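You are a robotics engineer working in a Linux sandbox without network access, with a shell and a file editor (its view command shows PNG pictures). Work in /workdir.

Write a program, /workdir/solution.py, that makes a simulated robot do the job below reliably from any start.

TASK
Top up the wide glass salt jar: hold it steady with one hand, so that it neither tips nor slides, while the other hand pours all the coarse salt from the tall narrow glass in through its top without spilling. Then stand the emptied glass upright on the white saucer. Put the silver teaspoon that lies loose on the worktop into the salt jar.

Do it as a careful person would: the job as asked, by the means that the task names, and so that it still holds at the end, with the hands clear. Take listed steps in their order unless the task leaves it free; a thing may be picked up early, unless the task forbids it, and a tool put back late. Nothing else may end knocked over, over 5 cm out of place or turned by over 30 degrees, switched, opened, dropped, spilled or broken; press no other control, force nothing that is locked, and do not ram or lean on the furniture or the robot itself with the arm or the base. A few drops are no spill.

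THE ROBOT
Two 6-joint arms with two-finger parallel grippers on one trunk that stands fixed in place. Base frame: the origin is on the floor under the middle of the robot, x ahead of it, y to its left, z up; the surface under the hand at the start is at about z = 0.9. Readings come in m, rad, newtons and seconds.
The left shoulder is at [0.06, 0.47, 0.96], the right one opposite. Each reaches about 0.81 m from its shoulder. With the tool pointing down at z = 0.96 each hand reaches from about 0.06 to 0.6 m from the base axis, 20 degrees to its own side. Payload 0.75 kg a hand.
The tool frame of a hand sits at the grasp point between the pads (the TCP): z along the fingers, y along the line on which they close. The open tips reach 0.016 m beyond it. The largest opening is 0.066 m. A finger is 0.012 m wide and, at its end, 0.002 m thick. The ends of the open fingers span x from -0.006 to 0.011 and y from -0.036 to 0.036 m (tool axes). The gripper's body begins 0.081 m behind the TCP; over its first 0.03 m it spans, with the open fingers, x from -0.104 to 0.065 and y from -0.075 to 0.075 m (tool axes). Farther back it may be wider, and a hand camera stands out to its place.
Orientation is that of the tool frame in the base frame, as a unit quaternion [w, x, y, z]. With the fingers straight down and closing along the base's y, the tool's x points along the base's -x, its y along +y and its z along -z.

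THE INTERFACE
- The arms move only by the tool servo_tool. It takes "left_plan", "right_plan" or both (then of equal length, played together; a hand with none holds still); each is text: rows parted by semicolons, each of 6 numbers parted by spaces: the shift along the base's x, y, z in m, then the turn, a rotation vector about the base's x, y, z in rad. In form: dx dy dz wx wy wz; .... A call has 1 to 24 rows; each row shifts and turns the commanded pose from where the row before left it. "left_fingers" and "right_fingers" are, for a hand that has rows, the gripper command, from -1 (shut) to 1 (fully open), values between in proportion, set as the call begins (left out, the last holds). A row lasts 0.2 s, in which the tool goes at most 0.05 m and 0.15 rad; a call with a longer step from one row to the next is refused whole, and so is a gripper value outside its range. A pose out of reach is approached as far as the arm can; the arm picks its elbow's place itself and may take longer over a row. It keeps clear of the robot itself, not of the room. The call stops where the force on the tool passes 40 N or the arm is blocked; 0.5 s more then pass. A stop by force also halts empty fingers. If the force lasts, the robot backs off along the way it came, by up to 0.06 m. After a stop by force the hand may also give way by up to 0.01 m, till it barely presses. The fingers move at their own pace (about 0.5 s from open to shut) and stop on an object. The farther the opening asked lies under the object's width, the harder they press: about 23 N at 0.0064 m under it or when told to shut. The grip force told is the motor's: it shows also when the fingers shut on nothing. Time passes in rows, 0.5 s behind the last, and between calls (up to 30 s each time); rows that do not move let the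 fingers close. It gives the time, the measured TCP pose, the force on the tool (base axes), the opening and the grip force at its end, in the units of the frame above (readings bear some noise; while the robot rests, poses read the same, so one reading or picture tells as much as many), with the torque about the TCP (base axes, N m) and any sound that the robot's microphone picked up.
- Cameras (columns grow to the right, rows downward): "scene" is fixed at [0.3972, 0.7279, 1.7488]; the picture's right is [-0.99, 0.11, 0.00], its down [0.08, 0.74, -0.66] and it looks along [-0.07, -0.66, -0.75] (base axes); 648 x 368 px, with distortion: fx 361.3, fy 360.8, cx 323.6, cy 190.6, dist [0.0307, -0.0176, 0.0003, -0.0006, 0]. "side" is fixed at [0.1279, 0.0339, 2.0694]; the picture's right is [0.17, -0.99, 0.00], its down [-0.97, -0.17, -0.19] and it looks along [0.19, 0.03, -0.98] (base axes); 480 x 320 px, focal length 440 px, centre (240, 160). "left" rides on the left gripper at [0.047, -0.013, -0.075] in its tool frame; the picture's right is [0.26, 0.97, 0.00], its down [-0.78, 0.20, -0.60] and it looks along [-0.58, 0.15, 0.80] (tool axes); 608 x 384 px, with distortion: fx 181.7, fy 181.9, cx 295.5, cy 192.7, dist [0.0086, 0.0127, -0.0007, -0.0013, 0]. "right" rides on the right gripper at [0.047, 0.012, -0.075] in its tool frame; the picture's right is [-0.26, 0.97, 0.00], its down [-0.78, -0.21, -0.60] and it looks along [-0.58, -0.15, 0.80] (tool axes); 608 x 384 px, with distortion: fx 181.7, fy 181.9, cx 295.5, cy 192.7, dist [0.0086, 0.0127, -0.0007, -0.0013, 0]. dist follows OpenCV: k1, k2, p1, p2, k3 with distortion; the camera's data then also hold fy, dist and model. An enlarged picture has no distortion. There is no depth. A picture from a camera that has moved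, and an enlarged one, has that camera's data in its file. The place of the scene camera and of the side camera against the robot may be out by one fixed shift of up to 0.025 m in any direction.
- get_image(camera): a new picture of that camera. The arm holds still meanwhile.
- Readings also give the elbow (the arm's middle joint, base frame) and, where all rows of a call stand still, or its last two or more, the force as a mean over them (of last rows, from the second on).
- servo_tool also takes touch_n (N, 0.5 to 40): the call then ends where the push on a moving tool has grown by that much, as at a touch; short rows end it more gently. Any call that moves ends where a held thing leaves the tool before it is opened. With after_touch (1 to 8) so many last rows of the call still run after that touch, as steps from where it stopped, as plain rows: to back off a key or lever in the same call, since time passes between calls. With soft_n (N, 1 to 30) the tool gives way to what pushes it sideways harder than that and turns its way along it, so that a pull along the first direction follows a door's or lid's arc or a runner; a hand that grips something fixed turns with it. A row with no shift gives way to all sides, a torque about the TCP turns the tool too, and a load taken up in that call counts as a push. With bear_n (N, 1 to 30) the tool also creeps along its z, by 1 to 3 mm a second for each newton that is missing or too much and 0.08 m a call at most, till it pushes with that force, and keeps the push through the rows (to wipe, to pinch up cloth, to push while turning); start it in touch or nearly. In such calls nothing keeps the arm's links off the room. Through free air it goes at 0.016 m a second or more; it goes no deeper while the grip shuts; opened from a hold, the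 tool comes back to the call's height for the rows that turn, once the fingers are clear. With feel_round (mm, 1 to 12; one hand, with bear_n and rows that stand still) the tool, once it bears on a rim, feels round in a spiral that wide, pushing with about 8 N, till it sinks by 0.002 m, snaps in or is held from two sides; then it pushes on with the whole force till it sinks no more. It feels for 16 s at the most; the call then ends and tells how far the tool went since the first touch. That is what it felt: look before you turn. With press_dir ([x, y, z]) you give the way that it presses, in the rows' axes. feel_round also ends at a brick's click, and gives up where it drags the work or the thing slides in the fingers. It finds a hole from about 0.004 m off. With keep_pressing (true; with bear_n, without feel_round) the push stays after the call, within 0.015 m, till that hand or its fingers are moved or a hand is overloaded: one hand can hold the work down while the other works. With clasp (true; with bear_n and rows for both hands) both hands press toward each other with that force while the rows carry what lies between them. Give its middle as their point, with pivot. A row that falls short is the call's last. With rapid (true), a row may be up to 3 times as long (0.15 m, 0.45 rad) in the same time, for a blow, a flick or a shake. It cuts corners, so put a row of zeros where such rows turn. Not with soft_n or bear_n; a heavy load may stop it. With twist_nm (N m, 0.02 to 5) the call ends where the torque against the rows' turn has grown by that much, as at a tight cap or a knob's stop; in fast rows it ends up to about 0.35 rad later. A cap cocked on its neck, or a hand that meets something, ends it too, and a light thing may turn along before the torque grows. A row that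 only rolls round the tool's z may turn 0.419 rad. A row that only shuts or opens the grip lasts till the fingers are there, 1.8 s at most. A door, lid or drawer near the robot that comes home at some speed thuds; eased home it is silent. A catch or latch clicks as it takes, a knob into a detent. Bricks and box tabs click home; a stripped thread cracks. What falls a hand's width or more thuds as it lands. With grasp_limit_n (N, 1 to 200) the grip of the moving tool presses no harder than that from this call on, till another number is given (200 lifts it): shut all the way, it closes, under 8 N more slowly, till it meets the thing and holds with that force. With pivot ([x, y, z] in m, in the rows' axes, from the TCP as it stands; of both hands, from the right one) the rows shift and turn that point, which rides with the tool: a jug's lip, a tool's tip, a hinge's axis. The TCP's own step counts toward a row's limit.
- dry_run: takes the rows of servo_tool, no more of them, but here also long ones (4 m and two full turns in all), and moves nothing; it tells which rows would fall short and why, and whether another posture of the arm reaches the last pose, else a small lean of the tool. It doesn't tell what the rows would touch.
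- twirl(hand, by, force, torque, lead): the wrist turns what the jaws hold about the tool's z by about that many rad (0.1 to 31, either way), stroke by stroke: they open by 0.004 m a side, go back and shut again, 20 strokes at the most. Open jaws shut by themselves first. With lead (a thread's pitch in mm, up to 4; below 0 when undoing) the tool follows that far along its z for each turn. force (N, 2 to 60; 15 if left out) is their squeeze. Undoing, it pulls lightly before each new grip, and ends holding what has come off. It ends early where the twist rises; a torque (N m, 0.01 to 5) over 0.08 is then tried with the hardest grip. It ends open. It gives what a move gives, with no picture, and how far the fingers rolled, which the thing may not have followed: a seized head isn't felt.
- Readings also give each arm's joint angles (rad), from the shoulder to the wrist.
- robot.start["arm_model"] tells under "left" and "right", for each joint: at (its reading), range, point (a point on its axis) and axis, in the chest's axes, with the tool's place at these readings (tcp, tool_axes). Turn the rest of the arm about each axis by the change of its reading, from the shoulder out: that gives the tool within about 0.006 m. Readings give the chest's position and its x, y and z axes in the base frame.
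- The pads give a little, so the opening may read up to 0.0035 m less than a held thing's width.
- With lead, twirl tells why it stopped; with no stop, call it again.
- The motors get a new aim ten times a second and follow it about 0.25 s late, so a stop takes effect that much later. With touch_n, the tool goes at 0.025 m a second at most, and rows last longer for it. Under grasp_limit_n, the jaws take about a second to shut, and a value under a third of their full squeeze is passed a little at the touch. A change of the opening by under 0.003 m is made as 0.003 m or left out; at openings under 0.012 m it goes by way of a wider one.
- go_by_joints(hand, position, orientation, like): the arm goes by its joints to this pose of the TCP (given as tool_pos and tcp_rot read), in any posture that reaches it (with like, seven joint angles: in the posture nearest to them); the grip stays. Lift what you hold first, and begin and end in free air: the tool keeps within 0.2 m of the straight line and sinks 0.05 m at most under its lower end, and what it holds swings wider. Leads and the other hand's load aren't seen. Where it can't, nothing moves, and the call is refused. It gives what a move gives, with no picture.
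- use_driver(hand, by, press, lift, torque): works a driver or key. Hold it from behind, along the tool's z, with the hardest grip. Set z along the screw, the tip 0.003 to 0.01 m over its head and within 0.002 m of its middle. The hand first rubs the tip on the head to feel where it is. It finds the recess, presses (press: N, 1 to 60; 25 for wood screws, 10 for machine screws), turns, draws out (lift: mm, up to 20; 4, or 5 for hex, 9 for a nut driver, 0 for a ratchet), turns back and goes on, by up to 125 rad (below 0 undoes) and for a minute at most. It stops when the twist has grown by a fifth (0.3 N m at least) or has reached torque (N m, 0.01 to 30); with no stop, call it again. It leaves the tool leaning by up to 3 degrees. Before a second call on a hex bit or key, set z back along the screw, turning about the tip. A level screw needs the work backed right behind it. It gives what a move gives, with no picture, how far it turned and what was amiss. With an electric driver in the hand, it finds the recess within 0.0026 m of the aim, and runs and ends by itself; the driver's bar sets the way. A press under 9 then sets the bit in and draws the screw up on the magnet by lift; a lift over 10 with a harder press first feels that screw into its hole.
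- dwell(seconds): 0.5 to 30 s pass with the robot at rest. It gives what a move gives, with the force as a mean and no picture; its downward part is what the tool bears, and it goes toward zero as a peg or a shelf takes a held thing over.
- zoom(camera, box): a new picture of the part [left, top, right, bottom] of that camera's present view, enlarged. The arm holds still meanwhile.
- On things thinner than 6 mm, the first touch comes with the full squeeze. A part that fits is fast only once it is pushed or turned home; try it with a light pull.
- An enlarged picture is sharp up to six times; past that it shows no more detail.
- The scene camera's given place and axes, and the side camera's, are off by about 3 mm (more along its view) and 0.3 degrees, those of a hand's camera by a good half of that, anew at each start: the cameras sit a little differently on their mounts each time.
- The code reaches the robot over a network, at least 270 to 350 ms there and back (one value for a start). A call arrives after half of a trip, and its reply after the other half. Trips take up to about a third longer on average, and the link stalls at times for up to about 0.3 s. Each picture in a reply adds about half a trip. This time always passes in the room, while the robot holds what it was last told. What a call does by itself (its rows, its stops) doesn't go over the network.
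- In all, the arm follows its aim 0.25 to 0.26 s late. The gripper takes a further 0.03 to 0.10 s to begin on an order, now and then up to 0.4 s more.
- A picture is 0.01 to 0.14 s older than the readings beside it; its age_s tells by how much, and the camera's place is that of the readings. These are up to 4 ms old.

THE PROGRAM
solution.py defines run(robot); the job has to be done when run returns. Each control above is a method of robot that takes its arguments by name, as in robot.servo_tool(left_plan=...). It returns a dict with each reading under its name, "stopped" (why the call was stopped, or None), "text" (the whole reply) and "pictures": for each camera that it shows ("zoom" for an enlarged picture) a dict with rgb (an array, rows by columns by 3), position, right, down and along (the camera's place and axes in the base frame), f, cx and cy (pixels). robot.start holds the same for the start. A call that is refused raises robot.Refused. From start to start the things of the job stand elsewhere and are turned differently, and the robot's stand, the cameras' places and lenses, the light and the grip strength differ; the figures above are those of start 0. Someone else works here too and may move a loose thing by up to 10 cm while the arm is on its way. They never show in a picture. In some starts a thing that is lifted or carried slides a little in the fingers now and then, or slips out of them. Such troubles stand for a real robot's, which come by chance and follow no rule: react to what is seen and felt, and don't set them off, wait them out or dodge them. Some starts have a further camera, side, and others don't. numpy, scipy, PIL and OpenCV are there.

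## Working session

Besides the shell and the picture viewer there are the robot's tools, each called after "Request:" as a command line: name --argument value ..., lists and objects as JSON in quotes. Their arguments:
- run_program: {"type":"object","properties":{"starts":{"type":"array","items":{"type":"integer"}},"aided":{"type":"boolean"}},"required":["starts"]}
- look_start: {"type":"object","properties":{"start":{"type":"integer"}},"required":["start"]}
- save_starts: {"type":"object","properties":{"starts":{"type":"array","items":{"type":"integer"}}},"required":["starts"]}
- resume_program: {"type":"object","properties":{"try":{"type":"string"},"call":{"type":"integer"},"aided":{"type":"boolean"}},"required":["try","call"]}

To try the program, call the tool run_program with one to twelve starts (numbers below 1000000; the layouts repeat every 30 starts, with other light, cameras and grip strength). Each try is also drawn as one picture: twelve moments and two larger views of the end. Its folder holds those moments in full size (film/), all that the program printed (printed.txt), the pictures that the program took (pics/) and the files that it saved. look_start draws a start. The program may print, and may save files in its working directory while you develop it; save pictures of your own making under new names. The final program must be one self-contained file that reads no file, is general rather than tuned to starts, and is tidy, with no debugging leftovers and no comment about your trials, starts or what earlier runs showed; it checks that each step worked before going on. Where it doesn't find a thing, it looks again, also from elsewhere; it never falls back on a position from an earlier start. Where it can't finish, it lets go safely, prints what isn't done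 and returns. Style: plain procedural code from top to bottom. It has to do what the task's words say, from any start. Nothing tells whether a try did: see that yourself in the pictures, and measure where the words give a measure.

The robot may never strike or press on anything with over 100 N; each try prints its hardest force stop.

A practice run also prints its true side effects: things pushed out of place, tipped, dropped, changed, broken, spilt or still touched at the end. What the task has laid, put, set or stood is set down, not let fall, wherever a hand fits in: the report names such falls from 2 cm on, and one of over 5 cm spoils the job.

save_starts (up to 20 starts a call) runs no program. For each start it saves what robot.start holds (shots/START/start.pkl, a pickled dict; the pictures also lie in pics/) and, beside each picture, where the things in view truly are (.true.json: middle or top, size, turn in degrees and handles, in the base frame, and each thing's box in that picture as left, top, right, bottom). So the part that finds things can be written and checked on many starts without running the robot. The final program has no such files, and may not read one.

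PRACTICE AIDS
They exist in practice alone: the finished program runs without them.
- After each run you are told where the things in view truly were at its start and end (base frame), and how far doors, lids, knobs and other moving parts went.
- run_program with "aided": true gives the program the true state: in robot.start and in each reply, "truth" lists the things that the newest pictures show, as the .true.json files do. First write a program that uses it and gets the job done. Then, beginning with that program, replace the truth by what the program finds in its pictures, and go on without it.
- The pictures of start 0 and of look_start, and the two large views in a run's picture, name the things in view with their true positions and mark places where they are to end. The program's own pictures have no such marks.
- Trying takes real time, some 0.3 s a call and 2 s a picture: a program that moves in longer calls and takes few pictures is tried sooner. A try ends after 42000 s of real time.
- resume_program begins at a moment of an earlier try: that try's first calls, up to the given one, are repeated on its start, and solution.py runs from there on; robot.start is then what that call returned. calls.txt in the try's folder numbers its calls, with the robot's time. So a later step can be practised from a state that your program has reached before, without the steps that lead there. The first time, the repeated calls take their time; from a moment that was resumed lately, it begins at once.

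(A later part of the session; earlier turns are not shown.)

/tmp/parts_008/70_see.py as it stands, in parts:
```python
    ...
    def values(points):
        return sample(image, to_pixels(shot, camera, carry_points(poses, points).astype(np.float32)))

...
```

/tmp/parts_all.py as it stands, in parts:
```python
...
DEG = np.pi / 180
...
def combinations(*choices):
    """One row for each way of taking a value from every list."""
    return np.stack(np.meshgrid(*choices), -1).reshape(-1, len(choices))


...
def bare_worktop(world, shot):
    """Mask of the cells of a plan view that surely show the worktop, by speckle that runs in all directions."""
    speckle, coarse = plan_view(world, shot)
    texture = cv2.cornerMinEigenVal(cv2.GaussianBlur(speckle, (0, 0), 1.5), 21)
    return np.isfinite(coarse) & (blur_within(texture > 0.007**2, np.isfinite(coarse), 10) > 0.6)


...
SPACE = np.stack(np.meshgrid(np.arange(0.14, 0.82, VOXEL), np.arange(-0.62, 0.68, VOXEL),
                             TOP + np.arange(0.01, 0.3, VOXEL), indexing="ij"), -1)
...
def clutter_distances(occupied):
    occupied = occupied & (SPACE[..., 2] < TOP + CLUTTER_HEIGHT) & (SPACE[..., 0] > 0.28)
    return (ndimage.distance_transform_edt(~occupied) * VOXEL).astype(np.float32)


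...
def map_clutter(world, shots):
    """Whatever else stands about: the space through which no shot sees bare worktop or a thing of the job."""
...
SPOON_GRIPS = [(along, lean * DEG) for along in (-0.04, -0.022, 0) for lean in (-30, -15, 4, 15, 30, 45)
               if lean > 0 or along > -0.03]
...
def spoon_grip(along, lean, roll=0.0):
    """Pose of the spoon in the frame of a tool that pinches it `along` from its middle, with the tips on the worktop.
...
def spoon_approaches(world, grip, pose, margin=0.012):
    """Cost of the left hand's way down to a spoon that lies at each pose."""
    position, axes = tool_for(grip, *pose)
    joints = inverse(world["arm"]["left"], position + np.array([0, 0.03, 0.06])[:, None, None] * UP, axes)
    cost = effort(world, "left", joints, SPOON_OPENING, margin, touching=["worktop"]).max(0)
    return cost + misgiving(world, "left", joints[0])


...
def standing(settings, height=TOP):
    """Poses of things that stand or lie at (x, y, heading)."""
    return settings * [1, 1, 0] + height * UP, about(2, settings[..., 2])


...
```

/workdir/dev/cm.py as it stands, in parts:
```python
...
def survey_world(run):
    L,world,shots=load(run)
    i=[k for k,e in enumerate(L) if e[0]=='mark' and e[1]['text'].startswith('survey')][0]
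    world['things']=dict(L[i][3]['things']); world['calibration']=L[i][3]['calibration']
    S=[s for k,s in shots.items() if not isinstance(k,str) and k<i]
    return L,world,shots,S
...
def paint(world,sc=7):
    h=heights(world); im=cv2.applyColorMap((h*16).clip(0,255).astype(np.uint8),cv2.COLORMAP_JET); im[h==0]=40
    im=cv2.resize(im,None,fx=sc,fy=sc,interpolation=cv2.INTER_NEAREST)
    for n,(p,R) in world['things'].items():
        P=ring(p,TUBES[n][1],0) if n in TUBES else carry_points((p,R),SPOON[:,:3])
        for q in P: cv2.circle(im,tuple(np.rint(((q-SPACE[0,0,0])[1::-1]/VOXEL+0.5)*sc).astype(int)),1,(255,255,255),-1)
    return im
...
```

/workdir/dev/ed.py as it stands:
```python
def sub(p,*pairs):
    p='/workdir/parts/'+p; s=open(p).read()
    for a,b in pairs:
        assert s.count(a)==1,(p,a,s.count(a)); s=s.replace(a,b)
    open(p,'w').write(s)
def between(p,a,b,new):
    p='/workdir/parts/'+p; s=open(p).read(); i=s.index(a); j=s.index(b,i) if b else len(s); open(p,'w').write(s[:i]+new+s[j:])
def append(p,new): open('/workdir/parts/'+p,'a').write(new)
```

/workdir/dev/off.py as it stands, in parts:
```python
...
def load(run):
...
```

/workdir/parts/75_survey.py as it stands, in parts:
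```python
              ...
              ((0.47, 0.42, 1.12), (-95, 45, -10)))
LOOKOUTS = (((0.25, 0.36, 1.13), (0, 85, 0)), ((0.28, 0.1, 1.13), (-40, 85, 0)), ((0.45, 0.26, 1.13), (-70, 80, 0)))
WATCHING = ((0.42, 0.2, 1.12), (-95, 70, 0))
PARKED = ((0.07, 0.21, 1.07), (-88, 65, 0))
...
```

```bash
cd /workdir; cat parts/70_see.py; cat dev/off.py dev/wrap.py
```

```text
# ---------------------------------------------------------------- finding things by their outlines

# Round things: radius and height of the lower and of the upper edge.
PROFILES = {"jar": (0.0605, 0.002, JAR_RADIUS, 0.118), "glass": (GLASS_FOOT, 0, 0.0305, GLASS_HEIGHT),
            "saucer": (SAUCER_RADIUS, 0.012, SAUCER_RADIUS, SAUCER_HEIGHT)}
# One side of the spoon, from the handle's end to the bowl's tip: the edge's place, and its slope outward.
SPOON_EDGE = np.array([[-0.0675, 0, 0.003, 180], [-0.064, 0.005, 0.003, 120], [-0.055, 0.0068, 0.003, 90],
                       [-0.04, 0.006, 0.004, 90], [-0.025, 0.005, 0.004, 90], [-0.01, 0.0042, 0.004, 90],
                       [0.005, 0.0035, 0.005, 90], [0.017, 0.0032, 0.006, 90], [0.029, 0.009, 0.008, 135],
                       [0.036, 0.013, 0.008, 110], [0.045, 0.014, 0.008, 88], [0.054, 0.0122, 0.008, 70],
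                       [0.062, 0.008, 0.008, 50], [0.0675, 0, 0.008, 0]]) * [1, 1, 1, DEG]


def outline(name, eye, grow):
    """Points in order round a thing's outline, grown by `grow`, as seen from `eye`; all in the thing's frame."""
    if name == "spoon":
        side = SPOON_EDGE[:, :3] + grow * heading_vector(SPOON_EDGE[:, 3])
        side[:, 1] = np.maximum(side[:, 1], 0)
        return np.vstack([side, side[-2:0:-1] * [1, -1, 1]])
    foot, low, rim, high = PROFILES[name]
    edge = np.arccos(np.minimum(rim / np.hypot(eye[..., :1], eye[..., 1:2]), 1))
    arc, wide, up = np.linspace(-1, 1, 11), np.linspace(-1, 1, 17), np.linspace(0, 1, 10)[1:-1]
    bottom = np.where(eye[..., 2:] > low, edge * arc, np.pi - (np.pi - edge) * arc)
    top = np.where(eye[..., 2:] > high, np.pi + (np.pi - edge) * wide, -edge * wide)
    azimuth = np.concatenate([bottom, edge + 0 * up, top, -edge + 0 * up], -1) + np.arctan2(eye[..., 1:2], eye[..., :1])
    share = np.r_[0 * arc, up, np.ones(17), up[::-1]][:, None]
    return ((foot + grow + share * (rim - foot)) * heading_vector(azimuth)
            + (low + share * (high - low) + (2 * share - 1) * grow / 2) * UP)


def eye_of(camera, poses):
    """The camera's place in the frame of each pose."""
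    return np.einsum("...i,...ij->...j", camera[0] - poses[0], poses[1])


def visible_part(world, shot, name):
    """Mask of the pixels of a shot in which no arm, jar or glass can hide the thing named."""
    if "open" not in shot:
        shot["open"] = open_view(world, shot)
    mask, camera = shot["open"].copy(), camera_pose(world, shot)
    for other in {"jar", "glass"} & set(world["things"]) - {name}:
        pose = world["things"][other]
        pixels = to_pixels(shot, camera, carry_points(pose, outline(other, eye_of(camera, pose), 0.002)))
        if pixels.min() > -1e3:
            cv2.fillConvexPoly(mask, np.rint(pixels).astype(np.int32), 0)
    return mask


def outline_fit(world, shots, name, poses, reach):
    """For each pose, how clearly the shots show the thing lighter than its surroundings: up to 1."""
    total, seen = 0, 0.25
    for shot in shots:
        camera, visible = camera_pose(world, shot), visible_part(world, shot, name)
        blur = 0.45 * reach * shot["focal"][0] / max(np.linalg.norm(poses[0].mean(0) - camera[0]), 0.08)
        light = cv2.GaussianBlur(shot["light"] + 8 * (name == "glass") * shot["green"], (0, 0), max(blur, 0.4))
        inner, outer = (carry_points(poses, outline(name, eye_of(camera, poses), grow)).astype(np.float32)
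                        for grow in (-reach, reach))
        rays = outer - camera[0].astype(np.float32)
        behind = camera[0][:2] + rays[..., :2] * (TOP - camera[0][2]) / np.minimum(rays[..., 2:], -1e-3)
        rays /= np.linalg.norm(rays, axis=-1, keepdims=True)
        weight = np.linalg.norm(np.roll(rays, 1, -2) - np.roll(rays, -1, -2), axis=-1)
        weight *= np.where((np.abs(behind - [0.48, 0]) < [0.26, 0.5]).all(-1), 1, 0.3) / weight.sum(-1, keepdims=True)
        inner, outer = to_pixels(shot, camera, inner), to_pixels(shot, camera, outer)
        weight *= sample(visible, inner) * sample(visible, outer)
        total = total + (weight * np.tanh((sample(light, inner) - sample(light, outer)) / 0.5)).sum(-1)
        seen = seen + weight.sum(-1)
    return total / seen


def glass_fit(world, shot, poses, reach):
    """For each pose, how clearly a close shot shows the glass's green outline and its rim: up to 1."""
    camera, reach = camera_pose(world, shot), max(reach, 0.0022)
    eye = eye_of(camera, poses)
    image = cv2.GaussianBlur(np.dstack([shot["light"] / 0.08, shot["green"] / 0.012]), (0, 0),
                             2 * reach * shot["focal"][0])

    def beside(loop, side):
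        """Lightness and greenness outside (1), on (0) or inside (-1) a closed line."""
        normal = np.cross(np.roll(loop, 1, -2) - np.roll(loop, -1, -2), loop - eye[..., None, :])
        points = loop + side * reach * normal / (np.linalg.norm(normal, axis=-1, keepdims=True) + 1e-9)
        return sample(image, to_pixels(shot, camera, carry_points(poses, points).astype(np.float32)))

    inside, outside = (beside(outline("glass", eye, -0.0015), side)[..., 1] for side in (-1, 1))
    weight = np.repeat([1, 0.3, 1], [19, 17, 8]) * (inside != 0) * (outside != 0)
    wall = (weight * np.tanh(inside - outside)).sum(-1) / (0.8 * weight.sum(-1) + 6.5)
    rim = 0.0295 * heading_vector(np.arange(32) * 2 * np.pi / 32) + 0.1235 * UP
    ridge = np.maximum(np.tanh(beside(rim, 0) - np.maximum(beside(rim, -1), beside(rim, 1))), -0.2)
    return 0.55 * wall + ridge.mean(-2) @ [0.2, 0.25]


def rim_fit(world, shot, poses, reach):
    """For each pose, how clearly a close shot shows the jar's rim as a light ring: up to 1."""
    camera, visible = camera_pose(world, shot), visible_part(world, shot, "jar")
    light = cv2.GaussianBlur(shot["light"], (0, 0), 4 * reach * shot["focal"][0])
    circle, middle = heading_vector(np.arange(72) * 5 * DEG), JAR_RADIUS - JAR_WALL / 2
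    inside, on, outside = (to_pixels(shot, camera, carry_points(poses, radius * circle + 0.118 * UP))
                           for radius in middle + np.array([-1, 0, 1]) * (JAR_WALL / 2 + max(reach, 0.0015)))
    weight = sample(visible, inside) * sample(visible, outside)
    inside, on, outside = (sample(light, pixels) for pixels in (inside, on, outside))
    ridge = 0.6 * np.tanh((on - outside) / 0.3) + 0.4 * np.tanh((on - inside) / 0.15)
    return (weight * ridge).sum(-1) / (weight.sum(-1) + 15)


def standing(settings, height=TOP):
    """Poses of things that stand or lie at (x, y, heading)."""
    return settings * [1, 1, 0] + height * UP, about(2, settings[..., 2])


def fallen(settings):
    """Poses of the glass on its side, with its middle at (x, y) and its mouth toward the heading."""
    middle, axes = standing(settings, TOP + 0.028)
    axes = axes @ about(1, 88 * DEG)
    return middle - GLASS_HEIGHT / 2 * axes[..., 2], axes


def has_fallen(world, name):
    return name in world["things"] and world["things"][name][1][2, 2] < 0.5


def heading_of(axes):
    return np.arctan2(axes[1, 0], axes[0, 0])


def refine(score, setting, steps):
    """Climb to the best setting within about three `steps`; return it with its score."""
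    grid = combinations(*[step * np.arange(-2, 3) if step else [0] for step in steps])
    for scale in (1, 0.5, 0.25, 0.1):
        settings = setting + scale * grid
        setting = settings[score(settings, max(scale * steps[0], 0.001)).argmax()]
    return setting, score(setting[None], 0.003)[0]


def best_of(score, settings, steps, reach):
    """Refine the best few settings that lie apart; return the winner with its score."""
    scores, found = score(settings, reach), []
    for _ in range(4):
        best = settings[scores.argmax()]
        found.append(refine(score, best, steps))
        scores[(np.abs(settings - best) <= 6 * np.array(steps)).all(1)] = -1
    return max(found, key=lambda result: result[1])


def shortlist(score, settings, count):
    """So many of the settings that fit best at a rough look."""
    parts = np.array_split(settings, len(settings) // 8000 + 1)
    return settings[np.concatenate([score(part, 0.008) for part in parts]).argsort()[-count:]]


def search(world, shots, name, low, high, posed=standing):
    """The best fitting pose of a thing in a rectangle of the worktop, and its fit."""
    def fit(settings, reach):
        return outline_fit(world, shots, name, posed(settings), reach)

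    def lone_fit(settings, reach):
        """A light strip is no spoon if it runs on beyond either end, or has no bare worktop beside it."""
        along = 0.11 * heading_vector(settings[:, 2])
        beyond = np.maximum(fit(settings + along, reach), fit(settings - along, reach))
        beside = sample(world["bare"], to_cells(carry_points(posed(settings), outline(name, None, 0.03)))).mean(-1)
        return fit(settings, reach) - np.maximum(beyond, 0) - 0.6 * np.maximum(0.85 - beside, 0)

    score = lone_fit if name == "spoon" else fit
    lying = name == "spoon" or posed is fallen
    headings = np.arange(30 if lying else 1) * 12 * DEG
    settings = combinations(*(np.arange(a, b, 0.01) for a, b in zip(low, high)), headings)
    for other in set(TUBES) & set(world["things"]) - {name}:
        if {name, other} != {"glass", "saucer"} and not has_fallen(world, other):
            apart = np.linalg.norm(settings[:, :2] - world["things"][other][0][:2], axis=1)
            settings = settings[apart > TUBES[other][1] + TUBES.get(name, (0, 0))[1] - 0.015]
    settings = shortlist(score, shortlist(fit, settings, 5000), 500)
    finer = combinations([-0.0025, 0.0025], [-0.0025, 0.0025], [-3 * DEG, 3 * DEG] if lying else [0])
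    setting, found = best_of(score, (settings[:, None] + finer).reshape(-1, 3), [0.004, 0.004, 0.08 * lying], 0.008)
    return posed(setting), found
import pickle, sys, glob, time
sys.path.insert(0,'/workdir')
src=''.join(open(f).read() for f in sorted(glob.glob('/workdir/parts/*.py')))
open('/tmp/parts_all.py','w').write(src)
exec(compile(src,'/tmp/parts_all.py','exec'))
from montage import montage
np.set_printoptions(precision=2,suppress=True,linewidth=200)
NAMES={'salt jar':'jar','beer glass':'glass','saucer':'saucer','long teaspoon':'spoon'}
class R_: pass
def load(run):
    if not run.startswith('/'): run='/workdir/runs/'+run.split('/')[-1]
    L=pickle.load(open(run+'/log.pkl','rb'))
    world=new_world(L[0][2])
    shots={}; T={}
    for i,e in enumerate(L):
        n,k,r=e[:3]
        if 'time' in r: take_readings(world,r)
        T={**T,**{NAMES[t['name']]:t for t in r.get('truth',[]) if t['name'] in NAMES}}
        for c,p in r.get('pictures',{}).items():
            s=make_shot(world,k.get('camera',c),p); s['rgb']=np.asarray(p['rgb']); s['zoomed']=c=='zoom'; s['truth']=T; s['snap']=e[3]; s['index']=i
            shots[i if i else c]=s
    if 'calibration' in L[-1][3]: world['calibration']=L[-1][3]['calibration']
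    return L,world,shots
def ring(c,r,z,n=48):
    return np.r_[c[:2],0]+r*heading_vector(np.arange(n)*2*np.pi/n)+z*UP
def dots(im,shot,pose,P,col,sc):
    for u in to_pixels(shot,pose,np.asarray(P)):
        if u[0]>-100: cv2.circle(im,tuple(np.rint(((u+0.5)*sc-0.5)*16).astype(int)),12,col,-1,cv2.LINE_AA,4)
def canvas(shot,sc=1,gam=0.7):
    im=np.ascontiguousarray((255*(shot['rgb'][...,::-1]/255.)**gam).astype(np.uint8))
    return cv2.resize(im,None,fx=sc,fy=sc,interpolation=cv2.INTER_CUBIC)
def overlay(world,shot,sc=1,gam=0.7):
    im=canvas(shot,sc,gam); pose=camera_pose(world,shot)
    for k,t in shot['truth'].items():
        c=np.array(t['centre'])
        if k=='jar': P=np.vstack([ring(c,0.061,c[2]+0.06),ring(c,0.063,c[2]-0.059)])
        if k=='glass': P=np.vstack([ring(c,0.031,c[2]+0.0625,24),ring(c,0.026,c[2]-0.0625,24)])
        if k=='saucer': P=ring(c,0.062,c[2]+0.007)
        if k=='spoon': P=c+np.linspace(-0.0675,0.0675,10)[:,None]*heading_vector(np.array(t['yaw']*DEG))
        dots(im,shot,pose,P,(0,0,255),sc)
    for h in HANDS:
        _,_,p,R=forward(world['arm'][h],shot['joints'][h]+world['calibration'][OFFSETS[h]]); g=shot['opening'][h]/2+0.001
        dots(im,shot,pose,carry_points((p,R),np.array([[x,s*g,0.016] for x in (-0.004,0.007) for s in (-1,1)])),(0,255,0),sc)
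    return im


# ================= dev wrapper
import pickle, time, traceback
LOG = []
WORLD = []
NO_SIDE = False
_new_world = new_world
def new_world(start):
    if NO_SIDE: start = {**start, 'pictures': {k: v for k, v in start['pictures'].items() if k != 'side'}}
    w = _new_world(start); WORLD.append(w); return w
def _snapshot():
    if not WORLD: return {}
    w = WORLD[0]
    return {k: (dict(w[k]) if isinstance(w[k], dict) else w[k]) for k in ('calibration', 'aim', 'things', 'sag', 'load', 'grip', 'holding') if k in w}
def mark(*a):
    LOG.append(('mark', {'text': ' '.join(str(x) for x in a)}, {}, _snapshot()))
class Proxy:
    def __init__(self, robot):
        self.robot = robot; self.start = robot.start; self.Refused = robot.Refused
        LOG.append(('start', {}, robot.start, {}))
    def __getattr__(self, name):
        def call(**k):
            r = getattr(self.robot, name)(**k)
            LOG.append((name, k, r, _snapshot()))
            if r.get('stopped') or 'out of reach' in r.get('text', ''): print('  [%d] STOP %s %s' % (len(LOG) - 1, r.get('stopped'), r['text'][:100].replace('\n', ' ')))
            return r
        return call
def _traced(name, show=lambda a, r: r, loud=lambda r: False):
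    f = globals()[name]
    def g(*a, **k):
        r = f(*a, **k)
        if name != 'follow' or not r: mark(name, *[x for x in a if isinstance(x, str)], '->', show(a, r))
        if loud(r): print('  [%d] %s' % (len(LOG) - 1, LOG[-1][1]['text']))
        return r
    globals()[name] = g
for _n in ('take_glass', 'hold_jar', 'come_to', 'carry_glass', 'lower_glass', 'take_spoon', 'sink_to_touch', 'travel', 'close_look', 'tip_glass', 'grip_thing', 'survey', 'pour_salt', 'stand_glass', 'put_spoon', 'still_there', 'follow'):
    _traced(_n, loud=lambda r: not r)
for _n in ('set_fingers', 'shows_salt', 'recover', 'set_spoon_down', 'set_glass_down', 'right_glass'):
    _traced(_n)
_traced('search', lambda a, r: '%s %s %.2f' % (np.round(r[0][0], 4), np.round(r[0][1][:, 2], 2), r[1]))
_traced('best_of', lambda a, r: '%s %.2f' % (np.round(r[0] * 1000).astype(int), r[1]))
_traced('plan_grasp', lambda a, r: r and '%.1f h%.0f pitch %.0f' % (r['cost'], heading_of(r['axes']) / DEG, np.arcsin(-r['grip'][1][2, 2]) / DEG), lambda r: r is None)
_traced('plan_hold', lambda a, r: r and '%.1f' % r['cost'], lambda r: r is None)
_traced('plan_pour', lambda a, r: r and str(np.round(r[0] / [DEG, 1, DEG, 0.001])), lambda r: r is None)
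_traced('plan_spoon', lambda a, r: r is not None, lambda r: r is None)
_run = run
def run(robot):
    try:
        _run(Proxy(robot))
    except Exception:
        traceback.print_exc()
    mark('end')
    pickle.dump(LOG, open('log.pkl', 'wb'))
_traced('plan_righting', lambda a, r: r and '%.1f' % r['cost'], lambda r: True)
```

```bash
cd /workdir/dev; cat > lo.py <<'EOF'
from cm import *
import itertools
res={}
for run in ['032_start98','032_start102','032_start109','032_start90']:
    L,world,shots=load(run)
    marks=[(k,e[1]['text']) for k,e in enumerate(L) if e[0]=='mark' and e[1]['text'].startswith('survey')]
    world['things']=dict(L[-1][3]['things'])
    S=[s for k,s in shots.items() if not isinstance(k,str)]
    print(run,marks,[(s['camera'],s['index']) for s in S])
    print({k:np.round(v[0],3) for k,v in world['things'].items()})
EOF
python3 lo.py
```

```text
032_start98 [(122, 'survey -> True')] [('left', 4), ('left', 7), ('left', 11), ('left', 15), ('left', 19), ('left', 22), ('left', 25), ('left', 28), ('left', 31), ('left', 35), ('left', 38), ('left', 42), ('left', 45), ('left', 49), ('left', 53), ('right', 59), ('right', 62), ('right', 66), ('right', 70), ('right', 74), ('right', 77), ('right', 80), ('right', 83), ('right', 86), ('right', 90), ('right', 93), ('right', 97), ('right', 100), ('right', 104), ('right', 108), ('scene', 111), ('scene', 112), ('scene', 113)]
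{'saucer': array([ 0.4, -0.3,  0.9]), 'jar': array([ 0.28, -0.04,  0.9 ]), 'glass': array([ 0.57, -0.09,  0.9 ]), 'spoon': array([0.42, 0.35, 0.9 ])}
032_start102 [(122, 'survey -> True')] [('left', 4), ('left', 7), ('left', 11), ('left', 15), ('left', 19), ('left', 22), ('left', 25), ('left', 28), ('left', 31), ('left', 35), ('left', 38), ('left', 42), ('left', 45), ('left', 49), ('left', 53), ('right', 59), ('right', 62), ('right', 66), ('right', 70), ('right', 74), ('right', 77), ('right', 80), ('right', 83), ('right', 86), ('right', 90), ('right', 93), ('right', 97), ('right', 100), ('right', 104), ('right', 108), ('scene', 111), ('scene', 112), ('scene', 113)]
{'saucer': array([ 0.35, -0.18,  0.9 ]), 'jar': array([0.34, 0.08, 0.9 ]), 'glass': array([ 0.49, -0.18,  0.9 ]), 'spoon': array([0.39, 0.43, 0.9 ])}
032_start109 [(122, 'survey -> True')] [('left', 4), ('left', 7), ('left', 11), ('left', 15), ('left', 19), ('left', 22), ('left', 25), ('left', 28), ('left', 31), ('left', 35), ('left', 38), ('left', 42), ('left', 45), ('left', 49), ('left', 53), ('right', 59), ('right', 62), ('right', 66), ('right', 70), ('right', 74), ('right', 77), ('right', 80), ('right', 83), ('right', 86), ('right', 90), ('right', 93), ('right', 97), ('right', 100), ('right', 104), ('right', 108), ('scene', 111), ('scene', 112), ('scene', 113)]
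{'saucer': array([ 0.36, -0.18,  0.9 ]), 'jar': array([ 0.54, -0.09,  0.9 ]), 'glass': array([ 0.55, -0.21,  0.9 ]), 'spoon': array([0.33, 0.22, 0.9 ])}
032_start90 [(122, 'survey -> True')] [('left', 4), ('left', 7), ('left', 11), ('left', 15), ('left', 19), ('left', 22), ('left', 25), ('left', 28), ('left', 31), ('left', 35), ('left', 38), ('left', 42), ('left', 45), ('left', 49), ('left', 53), ('right', 59), ('right', 62), ('right', 66), ('right', 70), ('right', 74), ('right', 77), ('right', 80), ('right', 83), ('right', 86), ('right', 90), ('right', 93), ('right', 97), ('right', 100), ('right', 104), ('right', 108), ('scene', 111), ('scene', 112), ('scene', 113)]
{'saucer': array([ 0.52, -0.17,  0.9 ]), 'jar': array([0.34, 0.02, 0.9 ]), 'glass': array([ 0.54, -0.03,  0.9 ]), 'spoon': array([0.56, 0.35, 0.9 ])}
```

```bash
cd /workdir/dev; cat > lo.py <<'EOF'
from cm import *
import itertools
runs=['032_start98','032_start102','032_start109','032_start90']
D={}
for run in runs:
    L,world,shots,S=survey_world(run)
    occ=[]
    for s in S:
        s['bare']=bare_worktop(world,s); map_clutter(world,[s]); occ.append(world['clutter']==0)
    for s in S:
        for k in ('light','green','rgb'): s.pop(k,None)
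    w={k:v for k,v in world.items() if k not in('overview','maps','survey','tied')}
    D[run]=(w,np.array(occ))
pickle.dump(D,open('lo.pkl','wb'))
base=list(range(8))+list(range(15,23))+[30,31,32]
near=(SPACE[...,0]<0.66)
for n in (0,1,2,3,7):
    out=[]
    for c in itertools.combinations(range(7),n):
        idx=base+[8+i for i in c]+[23+i for i in c]
        out.append((np.mean([(o[idx].all(0)&near).sum() for w,o in D.values()]),c,[(o[idx].all(0)&near).sum() for w,o in D.values()]))
    for o in sorted(out)[:5]: print(o)
EOF
python3 lo.py
```

```text
(np.float64(17126.0), (), [np.int64(18016), np.int64(17152), np.int64(16571), np.int64(16765)])
(np.float64(13799.0), (0,), [np.int64(15255), np.int64(14235), np.int64(12817), np.int64(12889)])
(np.float64(14165.0), (3,), [np.int64(15622), np.int64(14582), np.int64(12787), np.int64(13669)])
(np.float64(14703.0), (2,), [np.int64(16204), np.int64(15013), np.int64(13824), np.int64(13771)])
(np.float64(15048.25), (1,), [np.int64(16122), np.int64(14805), np.int64(14883), np.int64(14383)])
(np.float64(16271.25), (4,), [np.int64(17186), np.int64(16578), np.int64(15646), np.int64(15675)])
(np.float64(12605.0), (0, 3), [np.int64(14250), np.int64(13022), np.int64(11477), np.int64(11671)])
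(np.float64(12955.5), (0, 1), [np.int64(14394), np.int64(13007), np.int64(12232), np.int64(12189)])
(np.float64(13130.25), (1, 3), [np.int64(14424), np.int64(13139), np.int64(12320), np.int64(12638)])
(np.float64(13218.0), (0, 2), [np.int64(14757), np.int64(13688), np.int64(12235), np.int64(12192)])
(np.float64(13260.25), (2, 3), [np.int64(14785), np.int64(13562), np.int64(12241), np.int64(12453)])
(np.float64(12102.5), (0, 1, 3), [np.int64(13535), np.int64(12216), np.int64(11302), np.int64(11357)])
(np.float64(12282.5), (0, 3, 4), [np.int64(13868), np.int64(12824), np.int64(11101), np.int64(11337)])
(np.float64(12310.0), (0, 2, 3), [np.int64(13882), np.int64(12681), np.int64(11361), np.int64(11316)])
(np.float64(12422.75), (0, 3, 5), [np.int64(13986), np.int64(12788), np.int64(11387), np.int64(11530)])
(np.float64(12510.75), (0, 3, 6), [np.int64(14093), np.int64(12968), np.int64(11410), np.int64(11572)])
(np.float64(11552.25), (0, 1, 2, 3, 4, 5, 6), [np.int64(12874), np.int64(11813), np.int64(10787), np.int64(10735)])
```

```bash
cd /workdir/dev; cat > lo2.py <<'EOF'
from cm import *
D=pickle.load(open('lo.pkl','rb'))
base=list(range(8))+list(range(15,23))+[30,31,32]
sets=[(),(0,),(0,3),(0,1,3),tuple(range(7))]
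rows=[]
rng=np.random.default_rng(1)
for run,(w,o) in D.items():
    ims=[]; ok=[]
    sp=w['things']['spoon']
    P=np.c_[rng.uniform(0.3,0.52,40),rng.uniform(0.3,0.48,40),rng.uniform(-np.pi,np.pi,40)]
    if '98' in run: P[0]=0.405,0.403,-129*DEG
    if '102' in run: P[0]=0.393,0.422,-56*DEG
    for c in sets:
        idx=base+[8+i for i in c]+[23+i for i in c]
        w['clutter']=clutter_distances(o[idx].all(0)); w['things']['spoon']=sp
        ims.append(paint(w,3)[::-1,::-1])
        r=[]
        for p in P:
            w['things']['spoon']=standing(p)
            r.append(min(spoon_approaches(w,spoon_grip(a,l,ro),w['things']['spoon'])[0] for (a,l) in SPOON_GRIPS for ro in (0,np.pi))<15)
        ok.append((r[0],sum(r)))
    print(run,ok); rows.append(np.hstack(ims))
cv2.imwrite('/workdir/v/m2.png',np.vstack(rows))
EOF
time python3 lo2.py
```

```text
032_start98 [(np.False_, np.int64(26)), (np.True_, np.int64(33)), (np.True_, np.int64(34)), (np.True_, np.int64(35)), (np.True_, np.int64(35))]
032_start102 [(np.True_, np.int64(37)), (np.True_, np.int64(37)), (np.True_, np.int64(37)), (np.True_, np.int64(39)), (np.True_, np.int64(40))]
032_start109 [(np.True_, np.int64(35)), (np.True_, np.int64(38)), (np.True_, np.int64(40)), (np.True_, np.int64(40)), (np.True_, np.int64(40))]
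032_start90 [(np.False_, np.int64(35)), (np.False_, np.int64(36)), (np.True_, np.int64(40)), (np.True_, np.int64(40)), (np.True_, np.int64(40))]
real	0m25.670s
user	0m25.583s
sys	0m0.091s
```

View /workdir/v/m2.png

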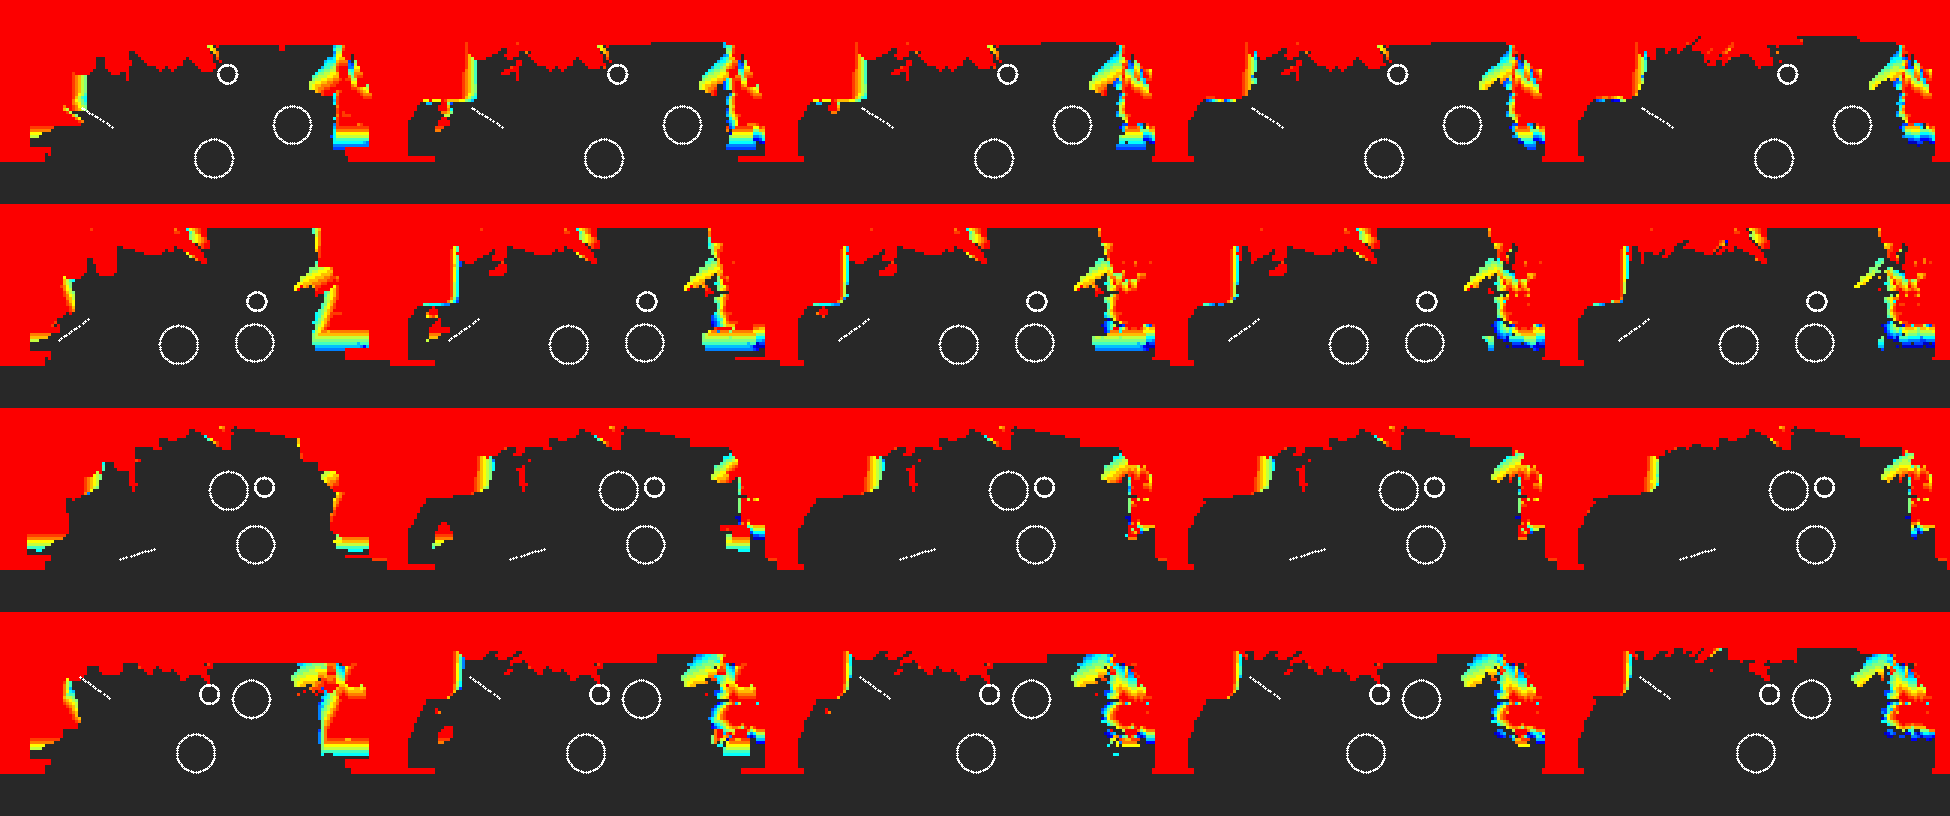

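```bash
cd /workdir; ls shots | head -70 | tr '\n' ' '; ls shots/0 shots/0/pics; python3 - <<'EOF'
import cv2,numpy as np,glob
ims=[]
for s in range(0,30):
    f=glob.glob(f'/workdir/shots/{s}/pics/*scene.png')[0]
    im=cv2.imread(f); im=(255*(im/255.)**0.75).astype(np.uint8)
    ims.append(cv2.resize(im[40:330,60:560],(400,232)))
cv2.imwrite('/workdir/v/m1.png',np.vstack([np.hstack(ims[i:i+5]) for i in range(0,30,5)]))
EOF
```

```text
0 1 10 10987 109876 11 12 13 14 15 16 17 18 19 2 20 21 21098 210987 22 23 24 25 26 27 28 29 3 30 31 32 32109 321098 33 34 35 36 37 38 39 4 43210 432109 5 54321 543210 6 65432 654321 7 76543 777777 8 812345 8765 87654 9 900001 9876 98765 shots/0:
pics
start.pkl

shots/0/pics:
000_left.json
000_left.png
000_left.true.json
000_right.json
000_right.png
000_right.true.json
000_scene.json
000_scene.png
000_scene.true.json
000_side.json
000_side.png
000_side.true.json
```

View /workdir/v/m1.png

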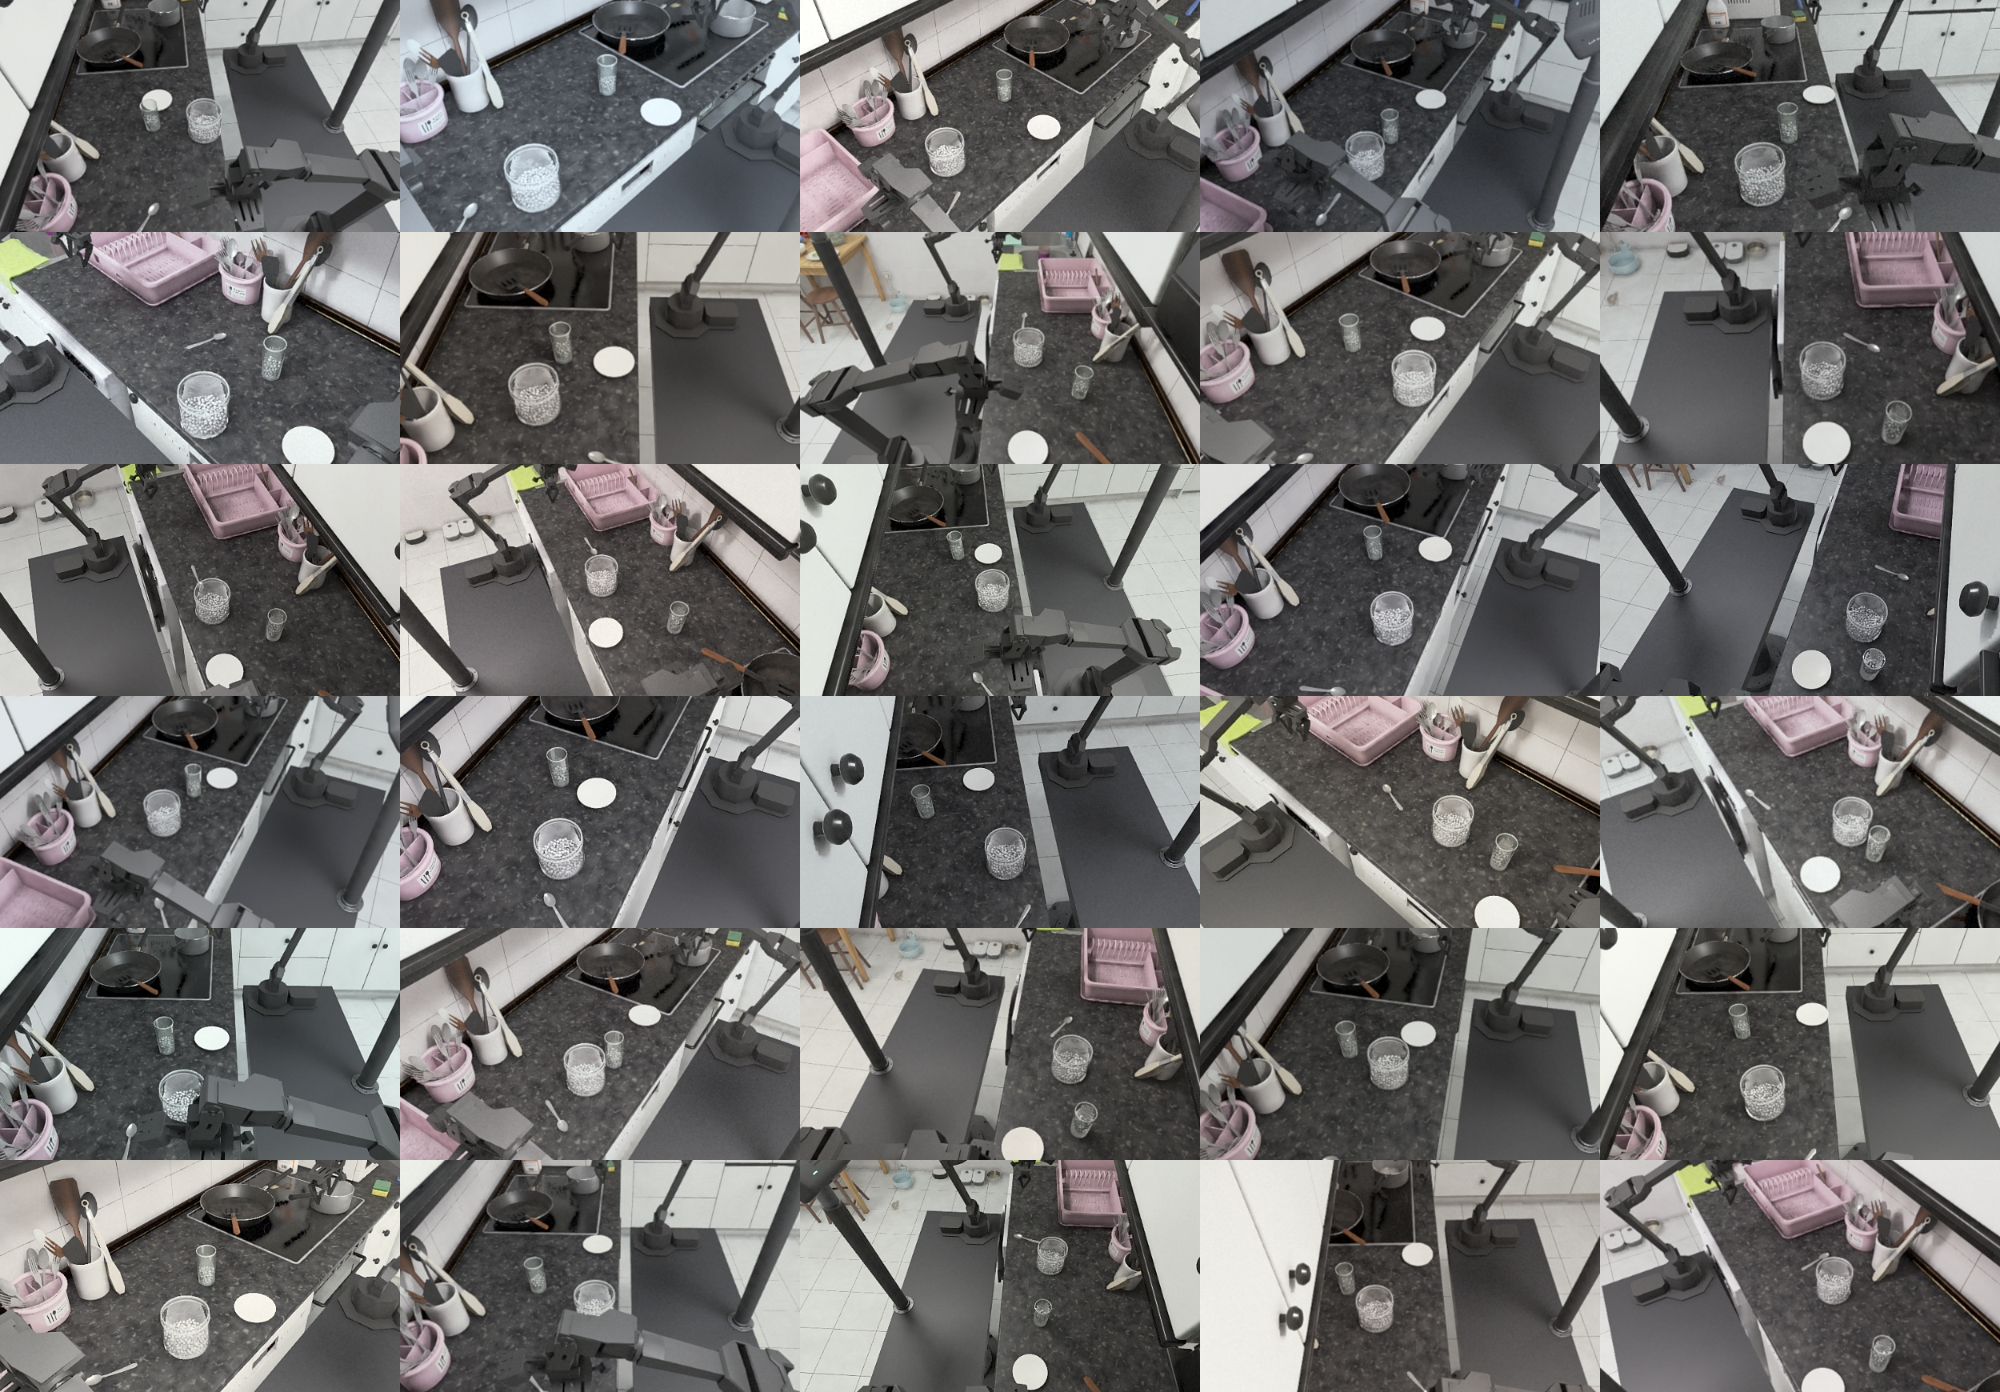

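```bash
cd /workdir/dev; python3 - <<'EOF'
from ed import *
sub('75_survey.py',("""((0.45, 0.26, 1.13), (-70, 80, 0)))
""","""((0.45, 0.26, 1.13), (-70, 80, 0)),
            ((0.42, 0.5, 1.14), (0, 90, 0)), ((0.48, 0.48, 1.14), (0, 85, 135)), ((0.5, 0.45, 1.14), (-30, 80, -120)))
"""))
EOF
cd /workdir; awk 'length>120' parts/*.py; ./build.sh; sed -i 's/^NO_SIDE = False/NO_SIDE = True/' solution.py; grep -n "^NO_SIDE" solution.py
```

```text
1780 solution.py
1732:NO_SIDE = True
```

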